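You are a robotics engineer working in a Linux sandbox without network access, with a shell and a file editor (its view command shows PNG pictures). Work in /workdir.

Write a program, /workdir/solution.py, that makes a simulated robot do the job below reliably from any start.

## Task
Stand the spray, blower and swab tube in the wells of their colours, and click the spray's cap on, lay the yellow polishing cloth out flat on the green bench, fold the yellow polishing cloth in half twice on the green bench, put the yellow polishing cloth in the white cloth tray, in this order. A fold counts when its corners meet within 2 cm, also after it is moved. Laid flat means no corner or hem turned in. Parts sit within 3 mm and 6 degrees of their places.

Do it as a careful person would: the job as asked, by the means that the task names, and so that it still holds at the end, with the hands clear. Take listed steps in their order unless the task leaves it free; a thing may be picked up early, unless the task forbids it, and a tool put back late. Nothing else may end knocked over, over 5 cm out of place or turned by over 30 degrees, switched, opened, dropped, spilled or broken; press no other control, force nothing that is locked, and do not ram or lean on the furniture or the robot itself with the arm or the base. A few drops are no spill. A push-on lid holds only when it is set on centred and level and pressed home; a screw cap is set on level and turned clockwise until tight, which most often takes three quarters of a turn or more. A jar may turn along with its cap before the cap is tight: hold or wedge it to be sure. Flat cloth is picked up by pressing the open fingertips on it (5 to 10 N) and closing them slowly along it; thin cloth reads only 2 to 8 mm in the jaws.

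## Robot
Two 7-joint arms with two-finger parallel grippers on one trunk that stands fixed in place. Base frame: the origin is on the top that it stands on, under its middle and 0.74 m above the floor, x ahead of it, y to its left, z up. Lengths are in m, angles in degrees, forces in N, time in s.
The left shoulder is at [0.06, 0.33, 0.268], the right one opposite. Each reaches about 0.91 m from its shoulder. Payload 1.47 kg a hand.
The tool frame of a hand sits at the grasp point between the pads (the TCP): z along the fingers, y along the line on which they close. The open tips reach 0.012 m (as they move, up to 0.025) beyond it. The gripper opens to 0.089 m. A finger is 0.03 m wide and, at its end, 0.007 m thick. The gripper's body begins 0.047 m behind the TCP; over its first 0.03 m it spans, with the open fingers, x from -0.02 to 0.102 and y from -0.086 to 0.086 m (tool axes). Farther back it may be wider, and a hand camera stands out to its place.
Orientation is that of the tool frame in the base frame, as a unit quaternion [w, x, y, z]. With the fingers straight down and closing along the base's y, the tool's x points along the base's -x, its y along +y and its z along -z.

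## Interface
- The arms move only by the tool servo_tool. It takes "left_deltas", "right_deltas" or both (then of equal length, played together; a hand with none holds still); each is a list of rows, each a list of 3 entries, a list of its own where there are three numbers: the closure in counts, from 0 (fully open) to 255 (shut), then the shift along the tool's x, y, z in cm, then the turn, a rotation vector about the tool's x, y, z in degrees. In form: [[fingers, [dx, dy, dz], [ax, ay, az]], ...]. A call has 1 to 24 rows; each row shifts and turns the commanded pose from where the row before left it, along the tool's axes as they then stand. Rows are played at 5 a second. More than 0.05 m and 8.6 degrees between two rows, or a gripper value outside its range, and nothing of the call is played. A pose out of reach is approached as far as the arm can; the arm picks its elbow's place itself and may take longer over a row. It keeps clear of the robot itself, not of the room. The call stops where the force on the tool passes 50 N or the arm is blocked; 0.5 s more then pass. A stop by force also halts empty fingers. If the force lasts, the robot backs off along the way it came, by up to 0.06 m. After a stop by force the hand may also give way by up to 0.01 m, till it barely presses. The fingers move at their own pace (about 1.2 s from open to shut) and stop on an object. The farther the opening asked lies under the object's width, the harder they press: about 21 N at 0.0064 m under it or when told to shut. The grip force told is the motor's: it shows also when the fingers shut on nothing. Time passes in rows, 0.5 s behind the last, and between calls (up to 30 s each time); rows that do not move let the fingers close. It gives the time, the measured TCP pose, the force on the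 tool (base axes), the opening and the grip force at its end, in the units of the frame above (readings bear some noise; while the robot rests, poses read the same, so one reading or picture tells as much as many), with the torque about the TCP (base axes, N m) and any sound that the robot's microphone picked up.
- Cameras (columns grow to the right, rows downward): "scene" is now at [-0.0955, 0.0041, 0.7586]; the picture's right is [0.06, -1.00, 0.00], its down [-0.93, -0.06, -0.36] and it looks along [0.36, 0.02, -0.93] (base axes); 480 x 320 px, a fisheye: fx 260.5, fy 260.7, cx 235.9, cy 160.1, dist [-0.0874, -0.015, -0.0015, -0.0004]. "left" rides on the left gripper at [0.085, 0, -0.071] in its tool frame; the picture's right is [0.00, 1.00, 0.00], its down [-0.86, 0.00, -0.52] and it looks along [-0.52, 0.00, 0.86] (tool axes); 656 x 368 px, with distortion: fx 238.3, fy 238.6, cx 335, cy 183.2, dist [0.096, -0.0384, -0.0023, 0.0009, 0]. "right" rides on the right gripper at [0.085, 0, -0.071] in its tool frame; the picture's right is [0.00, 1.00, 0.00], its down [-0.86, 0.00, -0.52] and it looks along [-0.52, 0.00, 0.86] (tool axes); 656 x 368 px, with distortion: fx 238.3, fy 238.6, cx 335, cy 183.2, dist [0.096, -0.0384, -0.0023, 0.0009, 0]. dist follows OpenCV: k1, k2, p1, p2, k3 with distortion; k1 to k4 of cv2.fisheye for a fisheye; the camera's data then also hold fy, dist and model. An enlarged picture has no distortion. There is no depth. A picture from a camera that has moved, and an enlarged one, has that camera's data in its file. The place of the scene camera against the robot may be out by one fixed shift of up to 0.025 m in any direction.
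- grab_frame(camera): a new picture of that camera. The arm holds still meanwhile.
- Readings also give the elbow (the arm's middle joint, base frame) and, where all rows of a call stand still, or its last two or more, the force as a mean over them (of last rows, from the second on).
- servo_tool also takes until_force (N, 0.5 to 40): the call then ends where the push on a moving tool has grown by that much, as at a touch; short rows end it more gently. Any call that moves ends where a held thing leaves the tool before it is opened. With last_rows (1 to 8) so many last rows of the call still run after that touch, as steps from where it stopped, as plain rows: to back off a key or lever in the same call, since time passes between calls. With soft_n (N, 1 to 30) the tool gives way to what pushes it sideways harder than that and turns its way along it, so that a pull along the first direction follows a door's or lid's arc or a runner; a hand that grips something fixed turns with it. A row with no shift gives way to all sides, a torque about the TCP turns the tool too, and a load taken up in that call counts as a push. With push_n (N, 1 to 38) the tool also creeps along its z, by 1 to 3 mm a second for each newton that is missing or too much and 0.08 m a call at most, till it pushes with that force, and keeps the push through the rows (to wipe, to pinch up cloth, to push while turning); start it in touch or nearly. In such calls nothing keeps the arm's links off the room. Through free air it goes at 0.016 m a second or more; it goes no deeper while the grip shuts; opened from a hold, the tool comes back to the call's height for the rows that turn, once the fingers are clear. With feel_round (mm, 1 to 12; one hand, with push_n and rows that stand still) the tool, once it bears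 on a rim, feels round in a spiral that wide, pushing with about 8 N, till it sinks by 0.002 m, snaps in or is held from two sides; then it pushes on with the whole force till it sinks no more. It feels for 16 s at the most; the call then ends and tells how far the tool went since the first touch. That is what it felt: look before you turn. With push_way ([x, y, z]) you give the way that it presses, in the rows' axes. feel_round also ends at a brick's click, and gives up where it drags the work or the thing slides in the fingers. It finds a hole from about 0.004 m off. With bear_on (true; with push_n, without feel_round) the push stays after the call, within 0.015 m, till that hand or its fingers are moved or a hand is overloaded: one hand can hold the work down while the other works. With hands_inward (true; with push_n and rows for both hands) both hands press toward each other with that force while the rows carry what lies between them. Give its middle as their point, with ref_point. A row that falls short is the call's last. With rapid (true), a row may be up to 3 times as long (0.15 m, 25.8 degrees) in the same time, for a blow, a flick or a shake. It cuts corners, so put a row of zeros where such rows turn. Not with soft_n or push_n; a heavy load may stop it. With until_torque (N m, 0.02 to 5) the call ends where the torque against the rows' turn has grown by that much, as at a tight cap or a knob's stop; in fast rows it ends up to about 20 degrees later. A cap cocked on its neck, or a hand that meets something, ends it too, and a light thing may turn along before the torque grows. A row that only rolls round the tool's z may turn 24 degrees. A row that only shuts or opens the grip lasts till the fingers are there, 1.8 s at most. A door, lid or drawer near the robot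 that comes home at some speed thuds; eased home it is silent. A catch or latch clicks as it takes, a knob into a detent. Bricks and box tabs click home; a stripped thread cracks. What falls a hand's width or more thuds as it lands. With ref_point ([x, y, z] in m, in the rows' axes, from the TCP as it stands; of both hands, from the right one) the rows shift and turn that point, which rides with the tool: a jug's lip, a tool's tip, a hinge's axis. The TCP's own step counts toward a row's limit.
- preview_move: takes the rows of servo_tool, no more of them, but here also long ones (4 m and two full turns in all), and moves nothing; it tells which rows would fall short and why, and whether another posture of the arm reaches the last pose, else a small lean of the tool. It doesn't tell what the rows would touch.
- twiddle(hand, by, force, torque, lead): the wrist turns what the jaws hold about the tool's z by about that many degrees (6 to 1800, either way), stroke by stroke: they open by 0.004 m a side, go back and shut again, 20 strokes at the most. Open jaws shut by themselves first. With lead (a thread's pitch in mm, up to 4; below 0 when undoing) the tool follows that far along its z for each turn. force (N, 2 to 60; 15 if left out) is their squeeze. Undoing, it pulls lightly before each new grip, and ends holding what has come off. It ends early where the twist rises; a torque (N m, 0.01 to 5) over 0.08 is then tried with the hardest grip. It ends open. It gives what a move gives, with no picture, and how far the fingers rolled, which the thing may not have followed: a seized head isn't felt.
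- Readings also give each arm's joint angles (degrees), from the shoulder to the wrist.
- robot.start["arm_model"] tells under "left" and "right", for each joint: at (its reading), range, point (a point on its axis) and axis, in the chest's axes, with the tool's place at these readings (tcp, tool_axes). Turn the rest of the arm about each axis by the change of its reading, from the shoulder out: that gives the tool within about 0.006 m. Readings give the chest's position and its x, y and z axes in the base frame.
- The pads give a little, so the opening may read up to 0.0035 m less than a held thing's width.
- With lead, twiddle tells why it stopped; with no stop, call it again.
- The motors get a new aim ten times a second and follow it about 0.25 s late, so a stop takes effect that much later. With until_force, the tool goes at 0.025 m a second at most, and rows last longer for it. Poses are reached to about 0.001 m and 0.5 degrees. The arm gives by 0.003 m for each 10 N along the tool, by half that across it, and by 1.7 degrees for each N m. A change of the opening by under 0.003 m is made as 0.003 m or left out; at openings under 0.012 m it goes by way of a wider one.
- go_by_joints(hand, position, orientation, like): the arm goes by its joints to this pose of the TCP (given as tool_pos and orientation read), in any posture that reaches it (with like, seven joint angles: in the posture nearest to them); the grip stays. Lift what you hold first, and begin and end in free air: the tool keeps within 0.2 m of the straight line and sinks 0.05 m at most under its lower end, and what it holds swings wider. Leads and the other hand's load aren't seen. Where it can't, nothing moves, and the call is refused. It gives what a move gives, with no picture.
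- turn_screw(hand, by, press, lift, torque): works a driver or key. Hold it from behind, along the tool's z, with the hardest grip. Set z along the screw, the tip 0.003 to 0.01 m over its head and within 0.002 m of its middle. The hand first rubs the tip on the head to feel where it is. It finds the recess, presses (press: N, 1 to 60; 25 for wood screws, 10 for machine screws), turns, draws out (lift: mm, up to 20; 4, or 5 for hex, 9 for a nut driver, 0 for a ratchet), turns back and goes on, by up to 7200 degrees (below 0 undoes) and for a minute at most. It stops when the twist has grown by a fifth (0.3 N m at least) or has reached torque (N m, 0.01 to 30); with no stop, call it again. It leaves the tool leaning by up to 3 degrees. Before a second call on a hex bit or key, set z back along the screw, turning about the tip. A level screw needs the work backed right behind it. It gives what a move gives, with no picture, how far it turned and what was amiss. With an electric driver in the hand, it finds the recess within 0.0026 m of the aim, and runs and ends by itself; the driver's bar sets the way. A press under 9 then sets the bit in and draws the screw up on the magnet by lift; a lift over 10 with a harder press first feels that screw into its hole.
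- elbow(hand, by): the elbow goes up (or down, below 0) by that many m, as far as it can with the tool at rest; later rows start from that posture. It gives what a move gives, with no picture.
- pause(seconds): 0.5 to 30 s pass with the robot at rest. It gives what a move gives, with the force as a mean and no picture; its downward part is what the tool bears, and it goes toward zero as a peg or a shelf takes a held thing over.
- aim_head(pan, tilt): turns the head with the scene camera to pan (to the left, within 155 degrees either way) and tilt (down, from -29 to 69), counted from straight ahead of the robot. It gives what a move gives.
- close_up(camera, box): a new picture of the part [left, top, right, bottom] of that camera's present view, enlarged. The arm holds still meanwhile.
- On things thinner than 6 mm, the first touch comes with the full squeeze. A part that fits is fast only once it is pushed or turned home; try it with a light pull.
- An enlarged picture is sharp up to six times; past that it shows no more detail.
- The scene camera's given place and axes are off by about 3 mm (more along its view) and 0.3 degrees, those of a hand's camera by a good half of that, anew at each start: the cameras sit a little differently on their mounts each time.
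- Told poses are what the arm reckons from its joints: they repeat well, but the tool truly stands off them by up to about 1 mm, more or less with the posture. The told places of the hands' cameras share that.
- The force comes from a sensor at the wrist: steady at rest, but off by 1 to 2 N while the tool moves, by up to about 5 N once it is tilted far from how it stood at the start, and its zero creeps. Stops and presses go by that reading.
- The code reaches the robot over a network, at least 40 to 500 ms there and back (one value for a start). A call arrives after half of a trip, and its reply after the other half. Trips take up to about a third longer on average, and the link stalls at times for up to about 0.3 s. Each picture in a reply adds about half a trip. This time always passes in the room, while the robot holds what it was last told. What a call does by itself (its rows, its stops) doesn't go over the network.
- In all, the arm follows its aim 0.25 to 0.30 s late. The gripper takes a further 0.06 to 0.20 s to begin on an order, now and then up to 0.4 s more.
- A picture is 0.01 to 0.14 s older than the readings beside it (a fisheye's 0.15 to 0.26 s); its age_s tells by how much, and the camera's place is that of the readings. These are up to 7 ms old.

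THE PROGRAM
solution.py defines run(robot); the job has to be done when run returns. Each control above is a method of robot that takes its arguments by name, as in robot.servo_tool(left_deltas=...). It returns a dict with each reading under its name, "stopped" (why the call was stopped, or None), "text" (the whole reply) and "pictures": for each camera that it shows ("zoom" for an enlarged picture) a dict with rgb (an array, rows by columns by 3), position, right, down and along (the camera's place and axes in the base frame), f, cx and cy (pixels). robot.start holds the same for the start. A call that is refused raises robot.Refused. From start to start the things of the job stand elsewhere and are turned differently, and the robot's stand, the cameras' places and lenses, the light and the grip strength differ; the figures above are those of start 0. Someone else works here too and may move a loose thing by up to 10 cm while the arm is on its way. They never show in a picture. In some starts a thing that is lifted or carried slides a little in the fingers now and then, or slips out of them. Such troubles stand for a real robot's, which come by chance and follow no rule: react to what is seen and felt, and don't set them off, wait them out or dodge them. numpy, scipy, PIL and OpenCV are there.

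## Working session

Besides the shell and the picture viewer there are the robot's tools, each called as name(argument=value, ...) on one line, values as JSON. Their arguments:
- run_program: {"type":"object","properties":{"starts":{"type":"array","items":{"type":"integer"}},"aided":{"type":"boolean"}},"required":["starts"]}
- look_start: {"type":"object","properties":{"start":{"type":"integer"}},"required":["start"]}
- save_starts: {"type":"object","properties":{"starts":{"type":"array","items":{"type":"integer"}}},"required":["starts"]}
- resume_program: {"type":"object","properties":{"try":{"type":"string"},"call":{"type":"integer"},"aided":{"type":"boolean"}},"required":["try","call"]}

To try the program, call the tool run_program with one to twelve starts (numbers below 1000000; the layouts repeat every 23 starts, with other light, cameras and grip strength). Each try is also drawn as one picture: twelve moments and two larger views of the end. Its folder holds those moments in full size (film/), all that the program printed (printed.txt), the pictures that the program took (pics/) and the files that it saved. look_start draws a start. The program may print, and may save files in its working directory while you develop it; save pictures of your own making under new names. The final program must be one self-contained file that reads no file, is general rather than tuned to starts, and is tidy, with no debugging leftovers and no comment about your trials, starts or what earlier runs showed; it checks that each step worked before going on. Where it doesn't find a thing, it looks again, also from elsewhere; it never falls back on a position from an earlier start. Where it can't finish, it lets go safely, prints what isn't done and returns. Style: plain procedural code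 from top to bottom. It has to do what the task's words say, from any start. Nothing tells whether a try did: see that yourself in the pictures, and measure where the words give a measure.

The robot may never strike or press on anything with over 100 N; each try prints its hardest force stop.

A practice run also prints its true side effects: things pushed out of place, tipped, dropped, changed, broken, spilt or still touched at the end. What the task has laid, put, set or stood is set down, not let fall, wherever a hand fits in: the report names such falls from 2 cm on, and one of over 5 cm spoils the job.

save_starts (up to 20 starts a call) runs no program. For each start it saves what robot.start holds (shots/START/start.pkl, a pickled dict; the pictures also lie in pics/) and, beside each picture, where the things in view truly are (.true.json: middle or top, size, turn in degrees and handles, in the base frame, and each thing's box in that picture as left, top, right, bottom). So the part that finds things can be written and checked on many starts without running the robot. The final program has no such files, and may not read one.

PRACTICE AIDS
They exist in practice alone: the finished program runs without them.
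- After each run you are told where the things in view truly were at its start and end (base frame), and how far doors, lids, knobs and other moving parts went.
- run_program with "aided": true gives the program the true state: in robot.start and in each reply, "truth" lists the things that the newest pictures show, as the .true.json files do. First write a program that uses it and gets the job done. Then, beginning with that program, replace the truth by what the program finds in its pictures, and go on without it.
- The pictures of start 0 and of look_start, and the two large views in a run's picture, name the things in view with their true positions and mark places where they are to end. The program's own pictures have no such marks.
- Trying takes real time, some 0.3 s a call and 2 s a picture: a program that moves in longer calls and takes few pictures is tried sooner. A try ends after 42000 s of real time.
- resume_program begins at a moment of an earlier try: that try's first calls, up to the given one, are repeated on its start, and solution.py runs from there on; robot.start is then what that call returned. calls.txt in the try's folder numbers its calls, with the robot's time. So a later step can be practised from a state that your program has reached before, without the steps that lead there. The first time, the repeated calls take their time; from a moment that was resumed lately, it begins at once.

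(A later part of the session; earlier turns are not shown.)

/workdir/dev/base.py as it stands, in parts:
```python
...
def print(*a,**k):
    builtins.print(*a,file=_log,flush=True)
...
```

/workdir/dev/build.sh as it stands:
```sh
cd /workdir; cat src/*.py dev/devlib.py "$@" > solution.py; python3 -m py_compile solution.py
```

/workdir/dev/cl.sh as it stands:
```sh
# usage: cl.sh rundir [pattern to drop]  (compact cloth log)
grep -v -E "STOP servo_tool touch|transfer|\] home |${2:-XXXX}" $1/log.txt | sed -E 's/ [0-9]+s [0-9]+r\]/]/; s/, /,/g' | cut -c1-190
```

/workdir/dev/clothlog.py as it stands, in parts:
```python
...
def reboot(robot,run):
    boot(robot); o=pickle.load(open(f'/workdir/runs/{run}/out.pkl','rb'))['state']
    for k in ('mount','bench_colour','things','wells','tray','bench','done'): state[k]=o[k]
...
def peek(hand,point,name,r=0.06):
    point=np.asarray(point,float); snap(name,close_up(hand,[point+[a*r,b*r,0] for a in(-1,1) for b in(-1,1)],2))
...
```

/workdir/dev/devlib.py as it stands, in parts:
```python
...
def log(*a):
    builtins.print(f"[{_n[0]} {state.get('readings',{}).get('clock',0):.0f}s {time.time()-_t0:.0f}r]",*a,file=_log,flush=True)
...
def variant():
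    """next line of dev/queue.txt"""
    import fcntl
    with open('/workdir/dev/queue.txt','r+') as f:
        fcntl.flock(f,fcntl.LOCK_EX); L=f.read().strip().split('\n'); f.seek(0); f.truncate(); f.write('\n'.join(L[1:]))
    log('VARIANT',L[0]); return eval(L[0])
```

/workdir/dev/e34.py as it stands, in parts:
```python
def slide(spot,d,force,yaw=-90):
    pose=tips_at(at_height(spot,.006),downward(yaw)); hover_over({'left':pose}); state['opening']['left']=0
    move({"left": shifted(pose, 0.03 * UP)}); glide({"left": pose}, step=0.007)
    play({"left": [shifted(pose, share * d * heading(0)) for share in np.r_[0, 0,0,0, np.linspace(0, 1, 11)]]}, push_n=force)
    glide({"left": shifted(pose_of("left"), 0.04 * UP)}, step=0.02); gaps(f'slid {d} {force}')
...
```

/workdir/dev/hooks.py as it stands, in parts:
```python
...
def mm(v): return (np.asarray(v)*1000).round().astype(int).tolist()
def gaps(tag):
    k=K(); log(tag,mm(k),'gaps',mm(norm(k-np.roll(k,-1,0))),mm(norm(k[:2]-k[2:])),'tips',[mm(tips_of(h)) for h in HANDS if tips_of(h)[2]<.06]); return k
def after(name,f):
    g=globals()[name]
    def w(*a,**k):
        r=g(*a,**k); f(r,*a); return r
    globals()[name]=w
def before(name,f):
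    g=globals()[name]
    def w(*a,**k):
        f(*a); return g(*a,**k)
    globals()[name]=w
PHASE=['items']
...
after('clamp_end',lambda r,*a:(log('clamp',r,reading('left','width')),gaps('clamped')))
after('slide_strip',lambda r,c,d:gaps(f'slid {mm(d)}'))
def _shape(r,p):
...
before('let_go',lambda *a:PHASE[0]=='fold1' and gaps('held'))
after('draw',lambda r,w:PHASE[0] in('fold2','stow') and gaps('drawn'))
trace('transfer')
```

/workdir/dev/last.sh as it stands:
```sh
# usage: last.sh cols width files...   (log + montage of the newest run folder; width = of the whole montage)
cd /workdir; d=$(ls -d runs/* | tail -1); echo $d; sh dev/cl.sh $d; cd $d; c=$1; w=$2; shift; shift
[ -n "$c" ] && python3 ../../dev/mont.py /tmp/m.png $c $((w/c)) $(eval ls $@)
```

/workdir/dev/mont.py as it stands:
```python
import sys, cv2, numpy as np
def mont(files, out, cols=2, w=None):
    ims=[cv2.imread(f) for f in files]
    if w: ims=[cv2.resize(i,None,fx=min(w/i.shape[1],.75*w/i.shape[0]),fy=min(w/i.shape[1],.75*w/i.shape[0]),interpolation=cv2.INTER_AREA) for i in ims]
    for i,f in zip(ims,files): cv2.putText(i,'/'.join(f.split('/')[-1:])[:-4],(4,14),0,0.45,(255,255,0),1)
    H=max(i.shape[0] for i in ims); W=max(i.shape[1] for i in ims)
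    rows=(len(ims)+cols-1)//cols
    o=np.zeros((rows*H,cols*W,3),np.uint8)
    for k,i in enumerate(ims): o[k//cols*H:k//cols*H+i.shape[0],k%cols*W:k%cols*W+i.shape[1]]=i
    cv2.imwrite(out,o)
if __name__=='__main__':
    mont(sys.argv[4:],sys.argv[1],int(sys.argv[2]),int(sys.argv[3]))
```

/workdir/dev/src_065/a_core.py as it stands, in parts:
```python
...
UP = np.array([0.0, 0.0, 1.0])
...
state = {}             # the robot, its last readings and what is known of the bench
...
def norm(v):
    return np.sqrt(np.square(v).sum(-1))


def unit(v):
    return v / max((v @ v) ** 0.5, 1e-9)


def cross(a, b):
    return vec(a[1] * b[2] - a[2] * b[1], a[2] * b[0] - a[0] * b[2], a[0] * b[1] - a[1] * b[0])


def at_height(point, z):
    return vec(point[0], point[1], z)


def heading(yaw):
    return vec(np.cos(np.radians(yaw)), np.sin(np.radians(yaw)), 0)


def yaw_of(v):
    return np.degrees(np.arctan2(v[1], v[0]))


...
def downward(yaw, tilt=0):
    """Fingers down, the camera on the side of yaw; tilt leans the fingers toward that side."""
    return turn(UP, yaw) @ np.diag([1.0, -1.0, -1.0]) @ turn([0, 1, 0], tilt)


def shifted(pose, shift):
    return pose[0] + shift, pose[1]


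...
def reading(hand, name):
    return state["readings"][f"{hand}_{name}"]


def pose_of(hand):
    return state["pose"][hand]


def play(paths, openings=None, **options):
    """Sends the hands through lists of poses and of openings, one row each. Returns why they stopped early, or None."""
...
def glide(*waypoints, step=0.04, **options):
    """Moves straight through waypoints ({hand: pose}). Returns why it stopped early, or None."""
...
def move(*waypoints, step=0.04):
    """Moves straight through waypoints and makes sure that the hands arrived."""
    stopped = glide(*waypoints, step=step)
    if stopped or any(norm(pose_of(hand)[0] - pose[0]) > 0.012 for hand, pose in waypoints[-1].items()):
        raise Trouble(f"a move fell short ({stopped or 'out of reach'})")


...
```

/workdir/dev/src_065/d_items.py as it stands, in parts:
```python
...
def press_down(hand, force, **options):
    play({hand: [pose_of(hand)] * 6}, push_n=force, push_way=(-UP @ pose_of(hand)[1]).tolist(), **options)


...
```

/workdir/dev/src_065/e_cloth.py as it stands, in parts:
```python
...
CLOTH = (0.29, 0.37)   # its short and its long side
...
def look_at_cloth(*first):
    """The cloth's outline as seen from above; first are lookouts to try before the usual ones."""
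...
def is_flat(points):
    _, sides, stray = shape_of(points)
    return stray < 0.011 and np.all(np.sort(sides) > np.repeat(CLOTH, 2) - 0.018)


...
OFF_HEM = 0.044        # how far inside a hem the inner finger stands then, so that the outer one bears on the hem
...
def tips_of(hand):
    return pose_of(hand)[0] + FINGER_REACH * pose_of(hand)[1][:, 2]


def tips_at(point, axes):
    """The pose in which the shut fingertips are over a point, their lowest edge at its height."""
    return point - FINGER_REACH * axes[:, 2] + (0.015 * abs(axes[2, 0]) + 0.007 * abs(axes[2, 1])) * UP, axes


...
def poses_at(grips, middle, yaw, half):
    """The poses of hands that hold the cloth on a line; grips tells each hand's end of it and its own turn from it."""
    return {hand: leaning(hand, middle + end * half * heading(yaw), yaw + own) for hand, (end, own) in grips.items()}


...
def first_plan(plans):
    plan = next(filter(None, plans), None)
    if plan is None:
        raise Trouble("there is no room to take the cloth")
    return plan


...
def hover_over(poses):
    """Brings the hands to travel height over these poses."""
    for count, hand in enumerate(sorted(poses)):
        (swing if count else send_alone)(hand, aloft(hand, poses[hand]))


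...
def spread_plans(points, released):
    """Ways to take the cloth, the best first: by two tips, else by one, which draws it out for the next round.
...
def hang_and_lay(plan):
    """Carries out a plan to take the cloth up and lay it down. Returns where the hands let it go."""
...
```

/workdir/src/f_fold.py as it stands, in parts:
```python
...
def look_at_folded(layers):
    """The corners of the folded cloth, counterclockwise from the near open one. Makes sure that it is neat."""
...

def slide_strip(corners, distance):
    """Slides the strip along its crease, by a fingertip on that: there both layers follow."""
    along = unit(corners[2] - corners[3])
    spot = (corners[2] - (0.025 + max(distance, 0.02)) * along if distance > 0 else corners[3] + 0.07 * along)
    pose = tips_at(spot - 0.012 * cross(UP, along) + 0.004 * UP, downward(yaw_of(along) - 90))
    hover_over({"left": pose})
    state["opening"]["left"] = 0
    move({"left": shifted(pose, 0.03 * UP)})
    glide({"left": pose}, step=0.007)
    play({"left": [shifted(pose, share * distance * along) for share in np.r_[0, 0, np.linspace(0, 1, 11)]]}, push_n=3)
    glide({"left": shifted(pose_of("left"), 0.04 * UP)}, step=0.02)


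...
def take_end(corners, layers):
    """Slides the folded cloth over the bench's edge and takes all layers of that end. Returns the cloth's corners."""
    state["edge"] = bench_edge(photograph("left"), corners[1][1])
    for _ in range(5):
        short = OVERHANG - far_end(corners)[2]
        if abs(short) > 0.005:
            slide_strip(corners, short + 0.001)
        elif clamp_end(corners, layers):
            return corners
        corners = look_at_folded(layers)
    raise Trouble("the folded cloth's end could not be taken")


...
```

View /tmp/m.png

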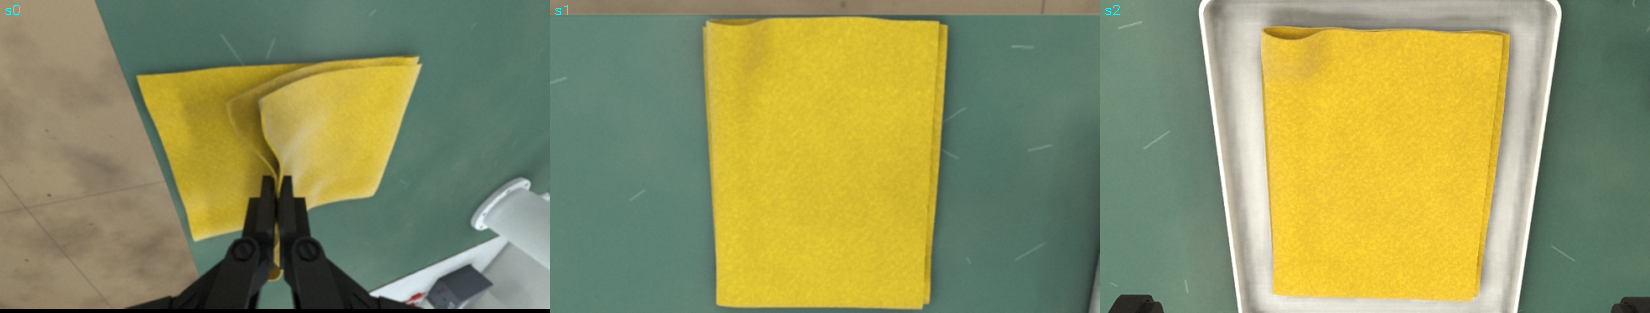

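```bash
cd /workdir; cp -r src dev/src_065
cat > dev/e35.py <<'EOF'
def pat(spot,force,yaw=-90,z=.006,w=0):
    pose=tips_at(at_height(spot,z),downward(yaw)); state['opening']['left']=w
    move({"left": shifted(pose, 0.035 * UP)}); glide({"left": pose}, step=0.01)
    press_down('left',force)
    glide({"left": shifted(pose_of("left"), 0.035 * UP)}, step=0.02); gaps(f'pat {force}')
def run(robot):
    reboot(robot,'028_start1')
    c=look_at_folded(4); gaps('start'); hover_over({'left':tips_at(c[1],downward(-90))})
    pat(c[1]+[-.035,.03,0],8); pat(c[1]+[-.02,.02,0],8);  pat(c[1]+[-.008,.018,0],8); pat(c[1]+[-.008,.018,0],25)
    c=look_at_folded(4); peek('left',c.mean(0),'s0',.11)
    along = unit(c[2] - c[3])
    pose = tips_at((c[1]+c[2])/2-.04*along + 0.004 * UP, downward(yaw_of(along) - 90))
    hover_over({"left": pose}); state["opening"]["left"] = 0
    move({"left": shifted(pose, 0.03 * UP)}); glide({"left": pose}, step=0.007)
    play({"left": [shifted(pose, share * .022 * along) for share in np.r_[0, 0, np.linspace(0, 1, 11)]]}, push_n=3)
    glide({"left": shifted(pose_of("left"), 0.04 * UP)}, step=0.02); gaps('slid')
    c=look_at_folded(4); peek('left',c.mean(0),'s1',.11)
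EOF
sh dev/build.sh dev/clothlog.py dev/hooks.py dev/e35.py; ls runs | tail -3
```

```text
063_start1
064_start1
065_start1
```

resume_program(try="065_start1", call=149, aided=true)

```text
start 1: the program ran to its end; ended at 348 s after 41 calls; force stops 0; side effects: none; picture: runs/066_start1/film.png
truly, at the start (base frame, m): cleaner spray middle [0.275, -0.362, 0.055], turned 29.0 degrees; dust blower middle [0.118, -0.224, 0.063], turned -90.0 degrees; swab tube middle [0.587, -0.326, 0.045], turned -157.0 degrees; spray cap middle [0.51, -0.358, 0.015], turned -42.0 degrees; yellow polishing cloth middle [0.262, 0.199, 0.02], its own corners [[0.325, 0.157, 0.001], [0.372, 0.218, 0.014], [0.195, 0.275, 0.001], [0.24, 0.071, 0.003]], 23% lying open; green bench top [0.21, 0.05, 0.0], turned 90.0 degrees; white cloth tray top [0.43, -0.17, 0.004], turned 90.0 degrees; white cloth tray middle [0.43, -0.17, 0.013], turned 90.0 degrees
truly, at the end (base frame, m): cleaner spray middle [0.275, -0.362, 0.055], turned 29.0 degrees; dust blower middle [0.118, -0.224, 0.063], turned -90.0 degrees; swab tube middle [0.587, -0.326, 0.045], turned -157.0 degrees; spray cap middle [0.51, -0.358, 0.015], turned -42.0 degrees; yellow polishing cloth middle [0.541, 0.117, 0.004], its own corners [[0.634, 0.052, 0.011], [0.632, 0.046, 0.005], [0.629, 0.048, -0.005], [0.627, 0.049, -0.006]], 27% lying open; green bench top [0.21, 0.05, 0.0], turned 90.0 degrees; white cloth tray top [0.43, -0.17, 0.004], turned 90.0 degrees; white cloth tray middle [0.43, -0.17, 0.013], turned 90.0 degrees
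```

```bash
cd /workdir; sh dev/last.sh 2 1100 's?.png'
```

```text
runs/066_start1
[3] shape [150,191,149,192] 5 open 0.25 [[417,197],[415,48],[607,45],[609,194]]
[4] start [[605,54,16],[604,48,9],[604,49,2],[602,50,1]] gaps [9,7,2,16] [15,8] tips []
[10] pat 8 [[607,53,15],[605,47,10],[605,48,3],[603,49,1]] gaps [8,7,3,15] [13,9] tips [[571,76,34]]
[15] pat 8 [[608,53,14],[606,46,10],[606,48,3],[604,48,1]] gaps [8,7,3,14] [12,9] tips [[586,65,33]]
[20] pat 8 [[610,52,14],[607,46,9],[607,47,3],[605,48,1]] gaps [8,6,3,14] [12,8] tips [[599,63,34]]
[25] pat 25 [[613,52,14],[611,46,10],[610,47,2],[608,47,1]] gaps [7,8,2,15] [13,10] tips [[599,63,21]]
[29] shape [150,190,148,191] 4 open 0.27 [[422,192],[425,42],[615,44],[612,192]]
[36] slid [[634,52,11],[632,46,5],[629,48,-5],[627,49,-6]] gaps [9,11,2,19] [17,12] tips [[595,119,43]]
[40] shape [149,192,150,190] 6 open 0.27 [[444,193],[444,44],[636,44],[634,194]]
```

```bash
cd /workdir
python3 - <<'EOF'
s=open('src/f_fold.py').read()
s=s.replace('''def slide_strip(corners, distance):
    """Slides the strip along its crease, by a fingertip on that: there both layers follow."""''','''def slide(corners, distance, inside):
    """Slides the folded cloth along its first crease, by a fingertip that far inside it."""''')
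s=s.replace("spot - 0.012 * cross(UP, along) + 0.004 * UP","spot - inside * cross(UP, along) + 0.004 * UP")
s=s.replace("slide_strip(corners, short + 0.001)","slide(corners, short + 0.001, 0.012 if layers == 2 else CLOTH[0] / 4)")
open('src/f_fold.py','w').write(s)
s=open('dev/hooks.py').read()
s=s.replace("after('slide_strip',lambda r,c,d:","after('slide',lambda r,c,d,i:").replace("after('draw',lambda r,w:PHASE[0] in('fold2','stow') and gaps('drawn'))\n","")
open('dev/hooks.py','w').write(s)
EOF
sh dev/build.sh dev/clothlog.py dev/hooks.py
```

```text
(no output)
```

run_program(starts=[2,4,9,18], aided=true)

```text
start 2: the program ran to its end; ended at 788 s after 380 calls; force stops 0; side effects: none; picture: runs/067_start2/film.png
truly, at the start (base frame, m): cleaner spray middle [0.204, -0.392, 0.055], turned -100.0 degrees; dust blower middle [0.295, -0.39, 0.063], turned 153.0 degrees; swab tube middle [0.532, -0.383, 0.045], turned 157.0 degrees; spray cap middle [0.069, -0.17, 0.015], turned -158.0 degrees; yellow polishing cloth middle [0.242, 0.122, 0.019], its own corners [[0.308, 0.08, 0.001], [0.344, 0.151, 0.007], [0.171, 0.181, 0.011], [0.197, 0.02, 0.001]], 20% lying open; green bench top [0.21, 0.0, 0.0], turned 90.0 degrees; white cloth tray top [0.43, -0.22, 0.004], turned 90.0 degrees; white cloth tray middle [0.43, -0.22, 0.013], turned 90.0 degrees
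truly, at the end (base frame, m): cleaner spray middle [0.24, -0.25, 0.06], turned -98.0 degrees; dust blower middle [0.241, -0.186, 0.068], turned 152.0 degrees; swab tube middle [0.241, -0.124, 0.05], turned -173.0 degrees; spray cap middle [0.24, -0.25, 0.106], turned -163.0 degrees; yellow polishing cloth middle [0.437, -0.223, 0.008], its own corners [[0.53, -0.289, 0.009], [0.526, -0.29, 0.005], [0.526, -0.292, 0.011], [0.526, -0.29, 0.01]], 26% lying open; green bench top [0.21, 0.0, 0.0], turned 90.0 degrees; white cloth tray top [0.43, -0.22, 0.004], turned 90.0 degrees; red test lead middle [0.258, 0.61, 0.003]; red plug middle [0.131, 0.584, 0.006], turned 90.0 degrees; yellow test lead middle [0.258, 0.726, 0.003]; red plug middle [0.131, 0.636, 0.006], turned 90.0 degrees; yellow plug middle [0.134, 0.7, 0.006], turned 90.0 degrees; white cloth tray middle [0.43, -0.22, 0.013], turned 90.0 degrees; yellow plug middle [0.134, 0.752, 0.006], turned 90.0 degrees
Not done: putting the blower in its place, as there is no room to grip the blower.

start 4: the program ran to its end; ended at 1557 s after 748 calls; force stops 0; side effects: none; picture: runs/067_start4/film.png
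truly, at the start (base frame, m): cleaner spray middle [0.206, -0.367, 0.055], turned 13.0 degrees; dust blower middle [0.444, -0.379, 0.063], turned -36.0 degrees; swab tube middle [0.188, -0.285, 0.045], turned -39.0 degrees; spray cap middle [0.548, -0.372, 0.015], turned 70.0 degrees; yellow polishing cloth middle [0.316, 0.126, 0.017], its own corners [[0.398, 0.088, 0.001], [0.425, 0.158, 0.005], [0.233, 0.17, 0.002], [0.275, 0.018, 0.001]], 26% lying open; green bench top [0.21, 0.0, 0.0], turned 90.0 degrees; white cloth tray top [0.43, -0.22, 0.004], turned 90.0 degrees; white cloth tray middle [0.43, -0.22, 0.013], turned 90.0 degrees
truly, at the end (base frame, m): cleaner spray middle [0.24, -0.25, 0.06], turned 28.0 degrees; dust blower middle [0.239, -0.186, 0.068], turned -36.0 degrees; swab tube middle [0.24, -0.126, 0.05], turned 96.0 degrees; spray cap middle [0.24, -0.25, 0.106], turned 23.0 degrees; yellow polishing cloth middle [0.436, -0.223, 0.008], its own corners [[0.524, -0.292, 0.013], [0.526, -0.292, 0.011], [0.528, -0.29, 0.007], [0.524, -0.29, 0.005]], 26% lying open; green bench top [0.21, 0.0, 0.0], turned 90.0 degrees; white cloth tray top [0.43, -0.22, 0.004], turned 90.0 degrees; red test lead middle [0.258, 0.61, 0.003]; red plug middle [0.131, 0.584, 0.006], turned 90.0 degrees; yellow test lead middle [0.258, 0.726, 0.003]; red plug middle [0.131, 0.636, 0.006], turned 90.0 degrees; yellow plug middle [0.134, 0.7, 0.006], turned 90.0 degrees; white cloth tray middle [0.43, -0.22, 0.013], turned 90.0 degrees; yellow plug middle [0.134, 0.752, 0.006], turned 90.0 degrees

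start 9: the program ran to its end; ended at 1050 s after 516 calls; force stops 0; side effects: none; picture: runs/067_start9/film.png
truly, at the start (base frame, m): cleaner spray middle [0.203, -0.342, 0.055], turned -89.0 degrees; dust blower middle [0.344, -0.393, 0.063], turned -61.0 degrees; swab tube middle [0.261, -0.39, 0.045], turned -66.0 degrees; spray cap middle [0.014, -0.199, 0.015], turned 40.0 degrees; yellow polishing cloth middle [0.216, 0.13, 0.019], its own corners [[0.243, 0.078, 0.001], [0.318, 0.108, 0.011], [0.146, 0.215, 0.003], [0.12, 0.033, 0.001]], 24% lying open; green bench top [0.16, 0.0, 0.0], turned 90.0 degrees; white cloth tray top [0.38, -0.22, 0.004], turned 90.0 degrees; white cloth tray middle [0.38, -0.22, 0.013], turned 90.0 degrees; door lever middle [-0.272, -0.611, 0.281], turned to -0.0 degrees (shut 0.0, open 40.0); door middle [-0.272, -0.9, 0.259], turned to 0.0 degrees (shut 0.0, open 100.0)
truly, at the end (base frame, m): cleaner spray middle [0.19, -0.25, 0.06], turned -87.0 degrees; dust blower middle [0.19, -0.185, 0.068], turned -62.0 degrees; swab tube middle [0.19, -0.124, 0.05], turned 10.0 degrees; spray cap middle [0.19, -0.25, 0.106], turned 40.0 degrees; yellow polishing cloth middle [0.384, -0.219, 0.009], its own corners [[0.465, -0.288, 0.005], [0.473, -0.288, 0.005], [0.471, -0.29, 0.009], [0.463, -0.27, 0.011]], 26% lying open; green bench top [0.16, 0.0, 0.0], turned 90.0 degrees; white cloth tray top [0.38, -0.22, 0.004], turned 90.0 degrees; red test lead middle [0.208, 0.61, 0.003]; yellow test lead middle [0.208, 0.726, 0.003]; red plug middle [0.081, 0.584, 0.006], turned 90.0 degrees; red plug middle [0.081, 0.636, 0.006], turned 90.0 degrees; white cloth tray middle [0.38, -0.22, 0.013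], turned 90.0 degrees; yellow plug middle [0.084, 0.7, 0.006], turned 90.0 degrees; yellow plug middle [0.084, 0.752, 0.006], turned 90.0 degrees
truly, parts that move: door lever turns from 0 (shut) to 40 (open) degrees: -0 at the start, -0 to -0 on the way, -0 at the end; door turns from 0 (shut) to 100 (open) degrees: 0 at the start, 0 to 0 on the way, 0 at the end

start 18: the program ran to its end; ended at 763 s after 347 calls; force stops 0; side effects: none; picture: runs/067_start18/film.png
truly, at the start (base frame, m): cleaner spray middle [0.188, -0.338, 0.055], turned -24.0 degrees; dust blower middle [0.473, -0.451, 0.063], turned -47.0 degrees; swab tube middle [0.31, -0.411, 0.045], turned 64.0 degrees; spray cap middle [0.243, -0.44, 0.015], turned -172.0 degrees; yellow polishing cloth middle [0.316, 0.202, 0.018], its own corners [[0.364, 0.147, 0.001], [0.434, 0.197, 0.01], [0.25, 0.262, 0.014], [0.23, 0.115, 0.001]], 23% lying open; green bench top [0.21, -0.05, 0.0], turned 90.0 degrees; white cloth tray top [0.43, -0.27, 0.004], turned 90.0 degrees; white cloth tray middle [0.43, -0.27, 0.013], turned 90.0 degrees; door lever middle [-0.222, -0.661, 0.281], turned to -0.0 degrees (shut 0.0, open 40.0); door middle [-0.222, -0.95, 0.259], turned to 0.0 degrees (shut 0.0, open 100.0)
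truly, at the end (base frame, m): cleaner spray middle [0.241, -0.3, 0.06], turned -24.0 degrees; dust blower middle [0.24, -0.236, 0.068], turned -48.0 degrees; swab tube middle [0.241, -0.175, 0.05], turned 109.0 degrees; spray cap middle [0.241, -0.3, 0.106], turned -173.0 degrees; yellow polishing cloth middle [0.441, -0.272, 0.008], its own corners [[0.531, -0.344, 0.012], [0.524, -0.341, 0.022], [0.53, -0.341, 0.005], [0.531, -0.339, 0.006]], 26% lying open; green bench top [0.21, -0.05, 0.0], turned 90.0 degrees; white cloth tray top [0.43, -0.27, 0.004], turned 90.0 degrees; red test lead middle [0.258, 0.56, 0.003]; yellow test lead middle [0.258, 0.676, 0.003]; red plug middle [0.131, 0.534, 0.006], turned 90.0 degrees; red plug middle [0.131, 0.586, 0.006], turned 90.0 degrees; yellow plug middle [0.134, 0.65, 0.006], turned 90.0 degrees; white cloth tray middle [0.43, -0.27, 0.013], turned 90.0 degrees; yellow plug middle [0.134, 0.702, 0.006], turned 90.0 degrees
truly, parts that move: door lever turns from 0 (shut) to 40 (open) degrees: -0 at the start, -0 to -0 on the way, -0 at the end; door turns from 0 (shut) to 100 (open) degrees: 0 at the start, 0 to 0 on the way, 0 at the end
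Not done: putting the blower in its place, as there is no room to grip the blower.
```

```bash
cd /workdir; for s in 2 18 9; do echo "#### $s"; sh dev/cl.sh runs/067_start$s 'pinch|stretch|corner|clamped' | cut -c1-150; done
```

```text
#### 2
[23] STOP servo_tool stopped in row 3 (right hand): touch
[40] STOP servo_tool stopped in row 12 (right hand): touch
[42] STOP servo_tool stopped in row 3 (right hand): touch
[52] TROUBLE there is no room to grip the blower
[65] STOP servo_tool stopped in row 6 (right hand): touch
[85] STOP servo_tool stopped in row 6 (right hand): touch
[90] TROUBLE there is no room to grip the blower
[90] == spread
[98] shape [137,152,178,112] 46 open 0.2 [[158,89],[273,15],[352,145],[182,199]]
[116] shape [364,178,345,112] 26 open 0.46 [[371,379],[342,16],[516,53],[481,396]]
[130] STOP servo_tool stopped in row 8 (left hand): touch
[143] shape [311,479,215,88] 39 open 0.47 [[408,187],[564,-82],[581,396],[404,275]]
[157] STOP servo_tool stopped in row 4 (left hand): touch
[170] shape [359,270,375,285] 23 open 0.94 [[269,330],[301,-28],[571,-22],[553,352]]
[184] STOP servo_tool stopped in row 4 (left hand): touch
[197] shape [372,278,367,275] 17 open 0.95 [[290,346],[294,-27],[572,-19],[565,348]]
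[211] STOP servo_tool stopped in row 3 (left hand): touch
[224] shape [360,266,377,289] 21 open 0.94 [[293,347],[315,-12],[581,-19],[582,357]]
[238] STOP servo_tool stopped in row 3 (right hand): touch
[251] shape [278,369,275,372] 16 open 0.95 [[289,-25],[567,-23],[568,346],[293,346]]
[265] STOP servo_tool stopped in row 3 (left hand): touch
[278] shape [292,375,290,363] 7 open 0.97 [[282,-13],[575,-19],[580,356],[290,350]]
[279] FLAT [[576,354,6],[284,347,1],[289,-20,1],[571,-19,1]] gaps [292,367,282,373] [471,465] tips []
[279] == fold1
[303] held [[214,60,1],[227,90,3],[589,84,2],[584,58,4]] gaps [33,362,27,370] [376,358] tips [[256,103,5],[546,99,5]]
[310] FOLD1 [[214,49,1],[224,52,4],[588,58,2],[585,54,1]] gaps [11,364,5,371] [374,361] tips []
[315] shape [145,366,146,384] 6 open 0.51 [[205,194],[220,50],[586,55],[589,202]]
[315] == fold2
[322] slid 42 [[247,69,1],[257,72,4],[622,54,2],[620,51,1]] gaps [11,365,4,373] [375,364] tips [[564,189,42]]
[326] shape [369,147,383,144] 4 open 0.51 [[253,69],[621,51],[630,198],[247,213]]
[331] clamp True 0.0029
[340] FOLD2 [[610,62,5],[608,62,2],[608,61,7],[609,63,6]] gaps [4,5,2,2] [3,4] tips [[613,127,51]]
[350] shape [149,190,147,188] 4 open 0.26 [[420,205],[420,56],[610,61],[608,208]]
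[350] == stow
[357] slid 20 [[628,62,2],[626,62,-2],[626,61,5],[627,63,4]] gaps [4,7,2,2] [4,6] tips [[583,135,43]]
[361] shape [149,190,147,190] 4 open 0.26 [[438,206],[438,57],[628,61],[628,209]]
[366] clamp True 0.006
[373] END [[530,-289,9],[526,-290,5],[526,-292,11],[526,-290,10]] gaps [6,6,2,4] [5,5] tips [[512,-227,45]]
[378] shape [146,185,144,184] 4 open 0.26 [[341,-146],[342,-292],[526,-292],[525,-148]]
#### 18
[21] STOP servo_tool stopped in row 6 (right hand): touch
[38] STOP servo_tool stopped in row 6 (right hand): touch
[48] TROUBLE there is no room to grip the blower
[61] STOP servo_tool stopped in row 7 (right hand): touch
[80] STOP servo_tool stopped in row 11 (right hand): touch
[85] TROUBLE there is no room to grip the blower
[85] == spread
[92] shape [141,181,135,163] 62 open 0.23 [[201,242],[252,111],[426,161],[360,279]]
[110] shape [138,311,158,309] 52 open 0.39 [[287,49],[391,-42],[539,232],[415,330]]
[124] STOP servo_tool stopped in row 4 (left hand): touch
[137] shape [303,343,246,326] 21 open 0.83 [[275,11],[563,-83],[616,255],[379,321]]
[151] STOP servo_tool stopped in row 4 (left hand): touch
[164] shape [285,355,292,352] 17 open 0.93 [[222,260],[218,-25],[573,-19],[574,273]]
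[178] STOP servo_tool stopped in row 3 (left hand): touch
[191] shape [363,288,350,295] 5 open 0.95 [[221,-33],[584,-33],[584,255],[234,262]]
[206] STOP servo_tool stopped in row 3 (left hand): touch
[219] shape [296,366,281,373] 16 open 0.97 [[292,-55],[589,-58],[575,307],[294,318]]
[233] STOP servo_tool stopped in row 4 (left hand): touch
[246] shape [371,291,375,294] 6 open 1.0 [[286,310],[291,-61],[582,-66],[580,310]]
[247] FLAT [[578,-66,1],[289,-58,6],[285,308,5],[580,307,1]] gaps [289,366,295,373] [475,467] tips []
[247] == fold1
[271] held [[596,61,2],[588,87,4],[231,97,13],[237,68,22]] gaps [27,357,31,360] [367,352] tips [[264,99,5],[556,103,5]]
[278] FOLD1 [[598,56,1],[591,58,8],[231,46,12],[234,40,15]] gaps [10,360,7,365] [367,358] tips []
[283] shape [144,376,148,381] 8 open 0.5 [[213,183],[223,39],[599,60],[594,207]]
[283] == fold2
[290] slid 33 [[625,57,-6],[621,59,8],[254,63,12],[256,57,15]] gaps [15,367,7,370] [371,365] tips [[569,193,41]]
[294] shape [143,380,150,380] 9 open 0.52 [[247,198],[246,55],[626,57],[627,206]]
[299] clamp True 0.0032
[308] FOLD2 [[621,43,4],[614,46,13],[618,43,1],[618,44,3]] gaps [12,13,2,3] [4,11] tips [[618,109,50]]
[318] shape [190,146,190,149] 4 open 0.26 [[431,47],[621,43],[625,189],[434,196]]
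[318] == stow
[325] slid 7 [[627,42,2],[620,45,12],[623,42,-5],[622,44,-3]] gaps [13,18,3,7] [8,15] tips [[584,118,42]]
[329] shape [189,147,190,148] 4 open 0.26 [[439,47],[628,41],[631,188],[441,195]]
[334] clamp True 0.0065
[341] END [[531,-344,12],[524,-341,22],[530,-341,5],[531,-339,6]] gaps [13,18,2,8] [8,18] tips [[509,-278,55]]
[345] shape [147,184,143,186] 4 open 0.26 [[344,-193],[346,-340],[530,-343],[530,-200]]
#### 9
[20] STOP servo_tool stopped in row 10 (right hand): touch
[21] STOP servo_tool stopped in row 4 (right hand): touch
[38] STOP servo_tool stopped in row 8 (right hand): touch
[56] STOP servo_tool stopped in row 6 (right hand): touch
[75] STOP servo_tool stopped in row 11 (right hand): touch
[80] == spread
[88] shape [165,149,123,150] 34 open 0.24 [[133,214],[141,49],[289,64],[280,187]]
[106] shape [126,366,96,381] 27 open 0.39 [[293,-44],[419,-39],[410,328],[315,337]]
[120] STOP servo_tool stopped in row 5 (right hand): touch
[133] shape [144,342,199,389] 57 open 0.52 [[263,-23],[406,-40],[432,301],[243,365]]
[147] STOP servo_tool stopped in row 4 (left hand): touch
[160] shape [372,285,368,289] 15 open 0.98 [[238,349],[238,-22],[524,-23],[527,346]]
[175] STOP servo_tool stopped in row 3 (left hand): touch
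[188] shape [372,299,367,284] 21 open 0.98 [[146,25],[517,7],[521,306],[154,309]]
[203] STOP servo_tool stopped in row 3 (left hand): touch
[216] shape [361,285,377,265] 26 open 0.92 [[267,338],[247,-22],[531,-25],[532,352]]
[233] shape [220,184,435,153] 38 open 0.44 [[280,311],[305,93],[434,-38],[408,397]]
[248] STOP servo_tool stopped in row 7 (right hand): touch
[261] shape [284,40,351,333] 30 open 0.44 [[263,122],[493,-44],[506,-7],[512,344]]
[275] STOP servo_tool stopped in row 6 (right hand): touch
[288] shape [258,21,424,353] 51 open 0.45 [[281,120],[485,-37],[473,-55],[535,365]]
[302] STOP servo_tool stopped in row 5 (right hand): touch
[315] shape [292,327,237,291] 36 open 0.76 [[187,-12],[478,-27],[437,298],[201,279]]
[329] STOP servo_tool stopped in row 6 (right hand): touch
[342] shape [373,269,359,280] 24 open 0.93 [[240,362],[243,-11],[512,-7],[519,352]]
[360] shape [154,375,132,424] 44 open 0.49 [[243,-27],[394,1],[455,370],[324,390]]
[374] STOP servo_tool stopped in row 7 (right hand): touch
[382] TROUBLE the cloth could not be laid out flat
[382] == spread
[387] shape [236,468,193,202] 34 open 0.5 [[325,97],[499,-62],[522,405],[364,295]]
[401] STOP servo_tool stopped in row 5 (left hand): touch
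[414] shape [287,375,279,356] 9 open 0.94 [[225,1],[510,-38],[528,337],[249,356]]
[415] FLAT [[507,-32,1],[216,5,1],[242,351,1],[523,340,1]] gaps [293,347,281,372] [466,454] tips []
[415] == fold1
[439] held [[189,38,13],[184,4,5],[548,-2,1],[531,48,2]] gaps [35,364,53,342] [361,350] tips [[509,47,5],[222,48,4]]
[446] FOLD1 [[184,2,6],[182,-4,4],[548,-7,1],[531,17,3]] gaps [7,366,29,347] [364,350] tips []
[451] shape [370,145,378,145] 5 open 0.51 [[179,0],[548,-6],[554,139],[177,144]]
[451] == fold2
[458] slid 28 [[204,14,6],[202,8,4],[571,-9,-2],[555,15,3]] gaps [7,369,29,351] [368,353] tips [[528,127,39]]
[462] shape [371,145,379,144] 4 open 0.51 [[199,10],[570,-10],[582,134],[204,155]]
[467] clamp True 0.003
[476] FOLD2 [[551,-21,1],[554,-19,2],[552,-20,8],[539,1,9]] gaps [4,6,25,26] [7,26] tips [[559,43,51]]
[486] shape [189,146,186,150] 4 open 0.26 [[365,-17],[554,-23],[559,124],[374,132]]
[486] == stow
[493] slid 23 [[571,-22,-7],[575,-21,-5],[575,-22,2],[562,-1,6]] gaps [5,7,25,26] [10,26] tips [[531,53,40]]
[497] shape [189,147,185,150] 5 open 0.26 [[388,-18],[577,-25],[583,122],[398,132]]
[502] clamp True 0.0063
[509] END [[465,-288,5],[473,-288,5],[471,-290,9],[463,-270,11]] gaps [8,5,22,19] [7,21] tips [[458,-226,45]]
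[514] shape [187,141,188,149] 4 open 0.26 [[285,-287],[472,-288],[472,-148],[284,-138]]
```

```bash
cd /workdir; sh dev/cl.sh runs/067_start4 'pinch|corner|clamped' | cut -c1-150; python3 -c "
import cv2
for s in (2,4,9,18): print(cv2.imread(f'runs/067_start{s}/views.png').shape)"
```

```text
[25] STOP servo_tool stopped in row 6 (right hand): touch
[43] STOP servo_tool stopped in row 6 (right hand): touch
[62] STOP servo_tool stopped in row 7 (right hand): touch
[96] STOP servo_tool stopped in row 11 (right hand): touch
[101] == spread
[109] shape [146,161,198,163] 51 open 0.26 [[228,71],[356,2],[428,146],[250,232]]
[127] shape [124,346,113,342] 33 open 0.39 [[349,16],[470,-12],[502,332],[391,356]]
[141] STOP servo_tool stopped in row 5 (left hand): touch
[141] stretch 0.372
[154] shape [122,366,171,352] 13 open 0.48 [[291,-2],[408,-36],[472,324],[303,349]]
[168] STOP servo_tool stopped in row 4 (right hand): touch
[168] stretch 0.388
[181] shape [278,209,386,250] 80 open 0.6 [[319,304],[369,31],[567,-33],[564,353]]
[201] STOP servo_tool stopped in row 11 (right hand): touch
[201] stretch 0.486
[214] shape [485,262,160,261] 38 open 0.55 [[338,397],[355,-87],[548,90],[554,250]]
[228] STOP servo_tool stopped in row 5 (left hand): touch
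[228] stretch 0.373
[241] shape [374,291,352,290] 14 open 0.96 [[290,352],[291,-22],[582,-4],[580,348]]
[255] STOP servo_tool stopped in row 3 (right hand): touch
[255] stretch 0.381
[268] shape [364,284,374,291] 14 open 0.96 [[290,349],[299,-15],[582,-20],[581,354]]
[282] STOP servo_tool stopped in row 3 (right hand): touch
[282] stretch 0.38
[295] shape [375,285,370,281] 13 open 0.97 [[292,347],[295,-27],[580,-22],[574,348]]
[309] STOP servo_tool stopped in row 4 (right hand): touch
[309] stretch 0.38
[322] shape [278,377,282,364] 16 open 0.94 [[300,-20],[578,-28],[581,349],[299,345]]
[336] STOP servo_tool stopped in row 3 (left hand): touch
[336] stretch 0.381
[349] shape [375,277,367,270] 22 open 0.94 [[292,353],[293,-23],[569,-17],[562,350]]
[363] STOP servo_tool stopped in row 3 (left hand): touch
[363] stretch 0.377
[376] shape [370,281,376,283] 14 open 0.96 [[300,351],[304,-19],[584,-22],[582,355]]
[390] STOP servo_tool stopped in row 3 (left hand): touch
[390] stretch 0.383
[403] shape [377,274,367,275] 19 open 0.95 [[292,349],[291,-29],[565,-22],[567,345]]
[417] STOP servo_tool stopped in row 3 (left hand): touch
[417] stretch 0.383
[425] TROUBLE the cloth could not be laid out flat
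[425] == spread
[430] shape [370,279,376,281] 14 open 0.94 [[300,350],[302,-20],[581,-21],[580,355]]
[444] STOP servo_tool stopped in row 3 (right hand): touch
[444] stretch 0.377
[457] shape [377,275,370,277] 17 open 0.95 [[291,352],[294,-25],[569,-18],[568,352]]
[471] STOP servo_tool stopped in row 4 (left hand): touch
[471] stretch 0.38
[484] shape [369,281,377,278] 15 open 0.96 [[303,347],[302,-22],[583,-23],[581,354]]
[498] STOP servo_tool stopped in row 4 (left hand): touch
[498] stretch 0.382
[511] shape [377,274,366,277] 19 open 0.94 [[289,345],[293,-32],[567,-22],[566,344]]
[525] STOP servo_tool stopped in row 4 (left hand): touch
[525] stretch 0.38
[538] shape [275,377,279,357] 19 open 0.93 [[299,-4],[574,-15],[584,363],[305,353]]
[552] STOP servo_tool stopped in row 3 (right hand): touch
[552] stretch 0.383
[565] shape [376,279,368,277] 16 open 0.97 [[292,349],[293,-27],[571,-19],[568,350]]
[579] STOP servo_tool stopped in row 3 (right hand): touch
[579] stretch 0.382
[592] shape [282,377,286,371] 13 open 0.97 [[301,-22],[583,-22],[581,355],[295,350]]
[606] STOP servo_tool stopped in row 3 (left hand): touch
[606] stretch 0.378
[619] shape [282,371,278,377] 14 open 0.97 [[292,-23],[574,-20],[572,351],[294,354]]
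[633] STOP servo_tool stopped in row 3 (left hand): touch
[633] stretch 0.377
[646] shape [371,284,376,284] 11 open 0.96 [[296,351],[299,-20],[583,-21],[580,356]]
[647] FLAT [[285,-20,1],[578,-22,1],[578,356,2],[285,348,3]] gaps [293,378,293,368] [477,472] tips []
[647] == fold1
[671] held [[589,92,3],[593,67,2],[217,64,1],[226,93,3]] gaps [25,376,30,363] [373,368] tips [[256,109,6],[552,110,6]]
[678] FOLD1 [[587,62,3],[592,61,2],[217,58,1],[226,62,5]] gaps [5,375,11,361] [370,366] tips []
[683] shape [146,368,146,380] 5 open 0.51 [[212,205],[224,60],[592,63],[592,209]]
[683] == fold2
[690] slid 38 [[619,61,3],[624,61,1],[246,76,1],[256,78,5]] gaps [5,378,11,363] [373,368] tips [[567,197,40]]
[694] shape [372,147,379,145] 5 open 0.52 [[252,76],[624,59],[629,206],[250,222]]
[699] clamp True 0.003
[708] FOLD2 [[605,56,7],[607,56,5],[604,57,3],[601,56,1]] gaps [3,4,4,7] [4,7] tips [[610,119,51]]
[718] shape [150,192,147,190] 3 open 0.26 [[418,205],[415,56],[607,55],[608,202]]
[718] == stow
[725] slid 23 [[626,55,6],[628,55,5],[625,56,2],[622,55,-1]] gaps [2,4,4,8] [4,8] tips [[581,129,42]]
[729] shape [150,192,148,190] 3 open 0.27 [[440,205],[437,56],[629,54],[630,201]]
[734] clamp True 0.0056
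[741] END [[524,-292,13],[526,-292,11],[528,-290,7],[524,-290,5]] gaps [3,5,4,8] [7,7] tips [[510,-228,48]]
[746] shape [186,144,183,145] 3 open 0.26 [[339,-292],[525,-293],[524,-149],[341,-147]]
(900, 2000, 3)
(1800, 2000, 3)
(1200, 2000, 3)
(900, 2000, 3)
```

```bash
cd /workdir; python3 -c "
import cv2
a=cv2.imread('runs/067_start4/views.png'); cv2.imwrite('/tmp/m.png',a[:1200])"
```

```text
(no output)
```

View /tmp/m.png

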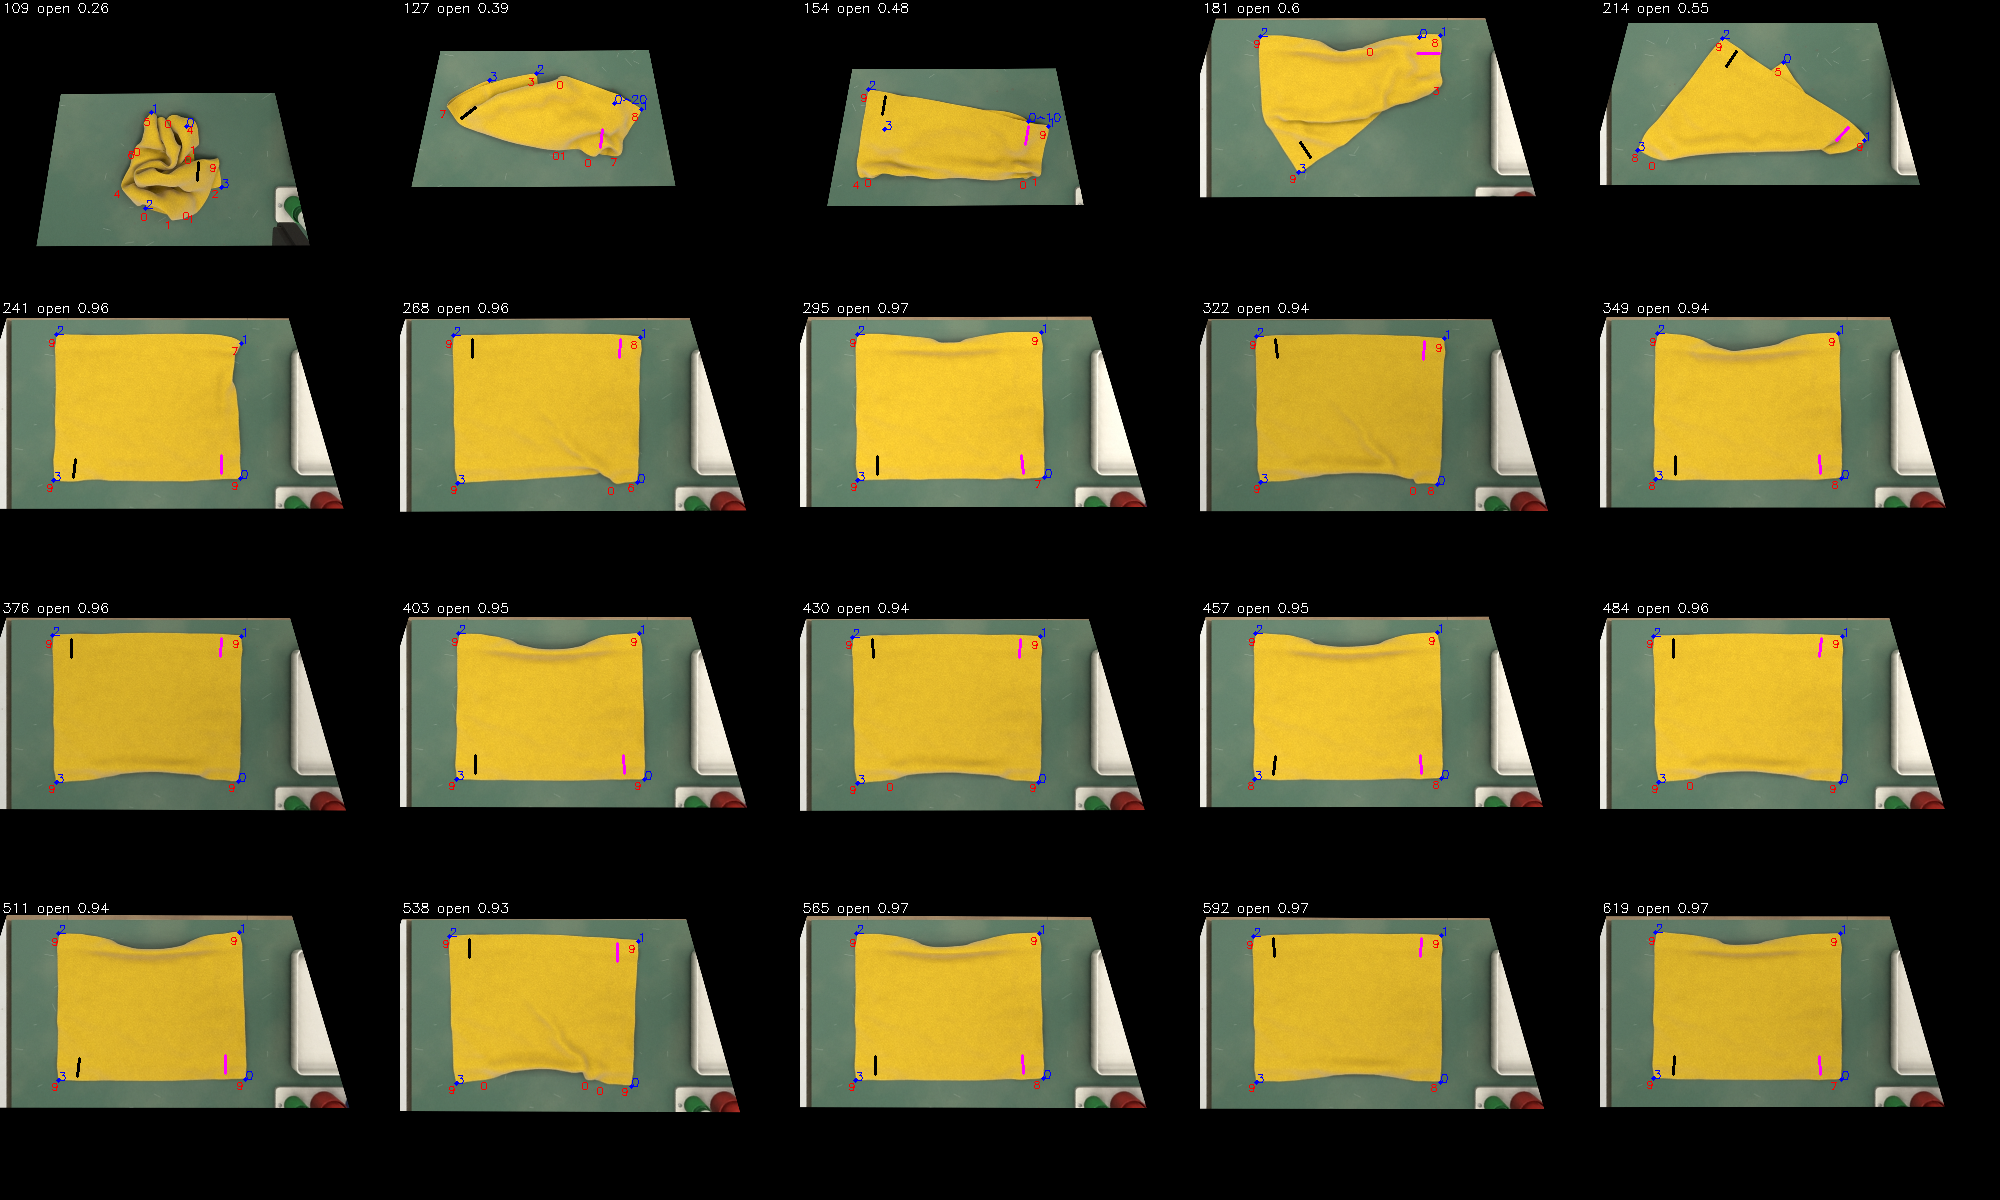

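```bash
cd /workdir; cat > dev/e36.py <<'EOF'
V={}
def landing(hem, way): return [hem - (OFF_HEM + behind) * heading(way) + z * UP for behind, z in V['profile']]
def stretch(grips, middle, yaw, half):
    glide(*(poses_at(grips, middle, yaw, wider) for wider in np.arange(half, 0.24, 0.02)), step=0.01, until_force=2.5)
    d=norm(tips_of("left") - tips_of("right")); log('taut',mm(d),reading('left','wrist_force'),reading('right','wrist_force'))
    return d / 2 - V['slack']
P0=((0.03, 0.04), (-0.005, 0.022), (-0.004, 0.013), (0, 0.005))
P1=((0.03,0.06),(-0.012,0.04),(0.008,0.012),(0.008,0.006),(0,0.005))
before('let_go',lambda *a:log('F',reading('left','wrist_force'),reading('right','wrist_force')))
def run(robot):
    reboot(robot,'028_start1'); released=[]
    for slack,profile in variant():
        V.update(slack=slack,profile=profile); points=look_at_cloth(); is_flat(points); log('next',slack,profile is P1)
        released=hang_and_lay(first_plan(spread_plans(points, released)))
    is_flat(look_at_cloth())
EOF
printf '[(.0015,P0)]*3+[(.0015,P1)]*3+[(.005,P1)]*3\n' > dev/queue.txt
sh dev/build.sh dev/clothlog.py dev/hooks.py dev/e36.py
```

```text
(no output)
```

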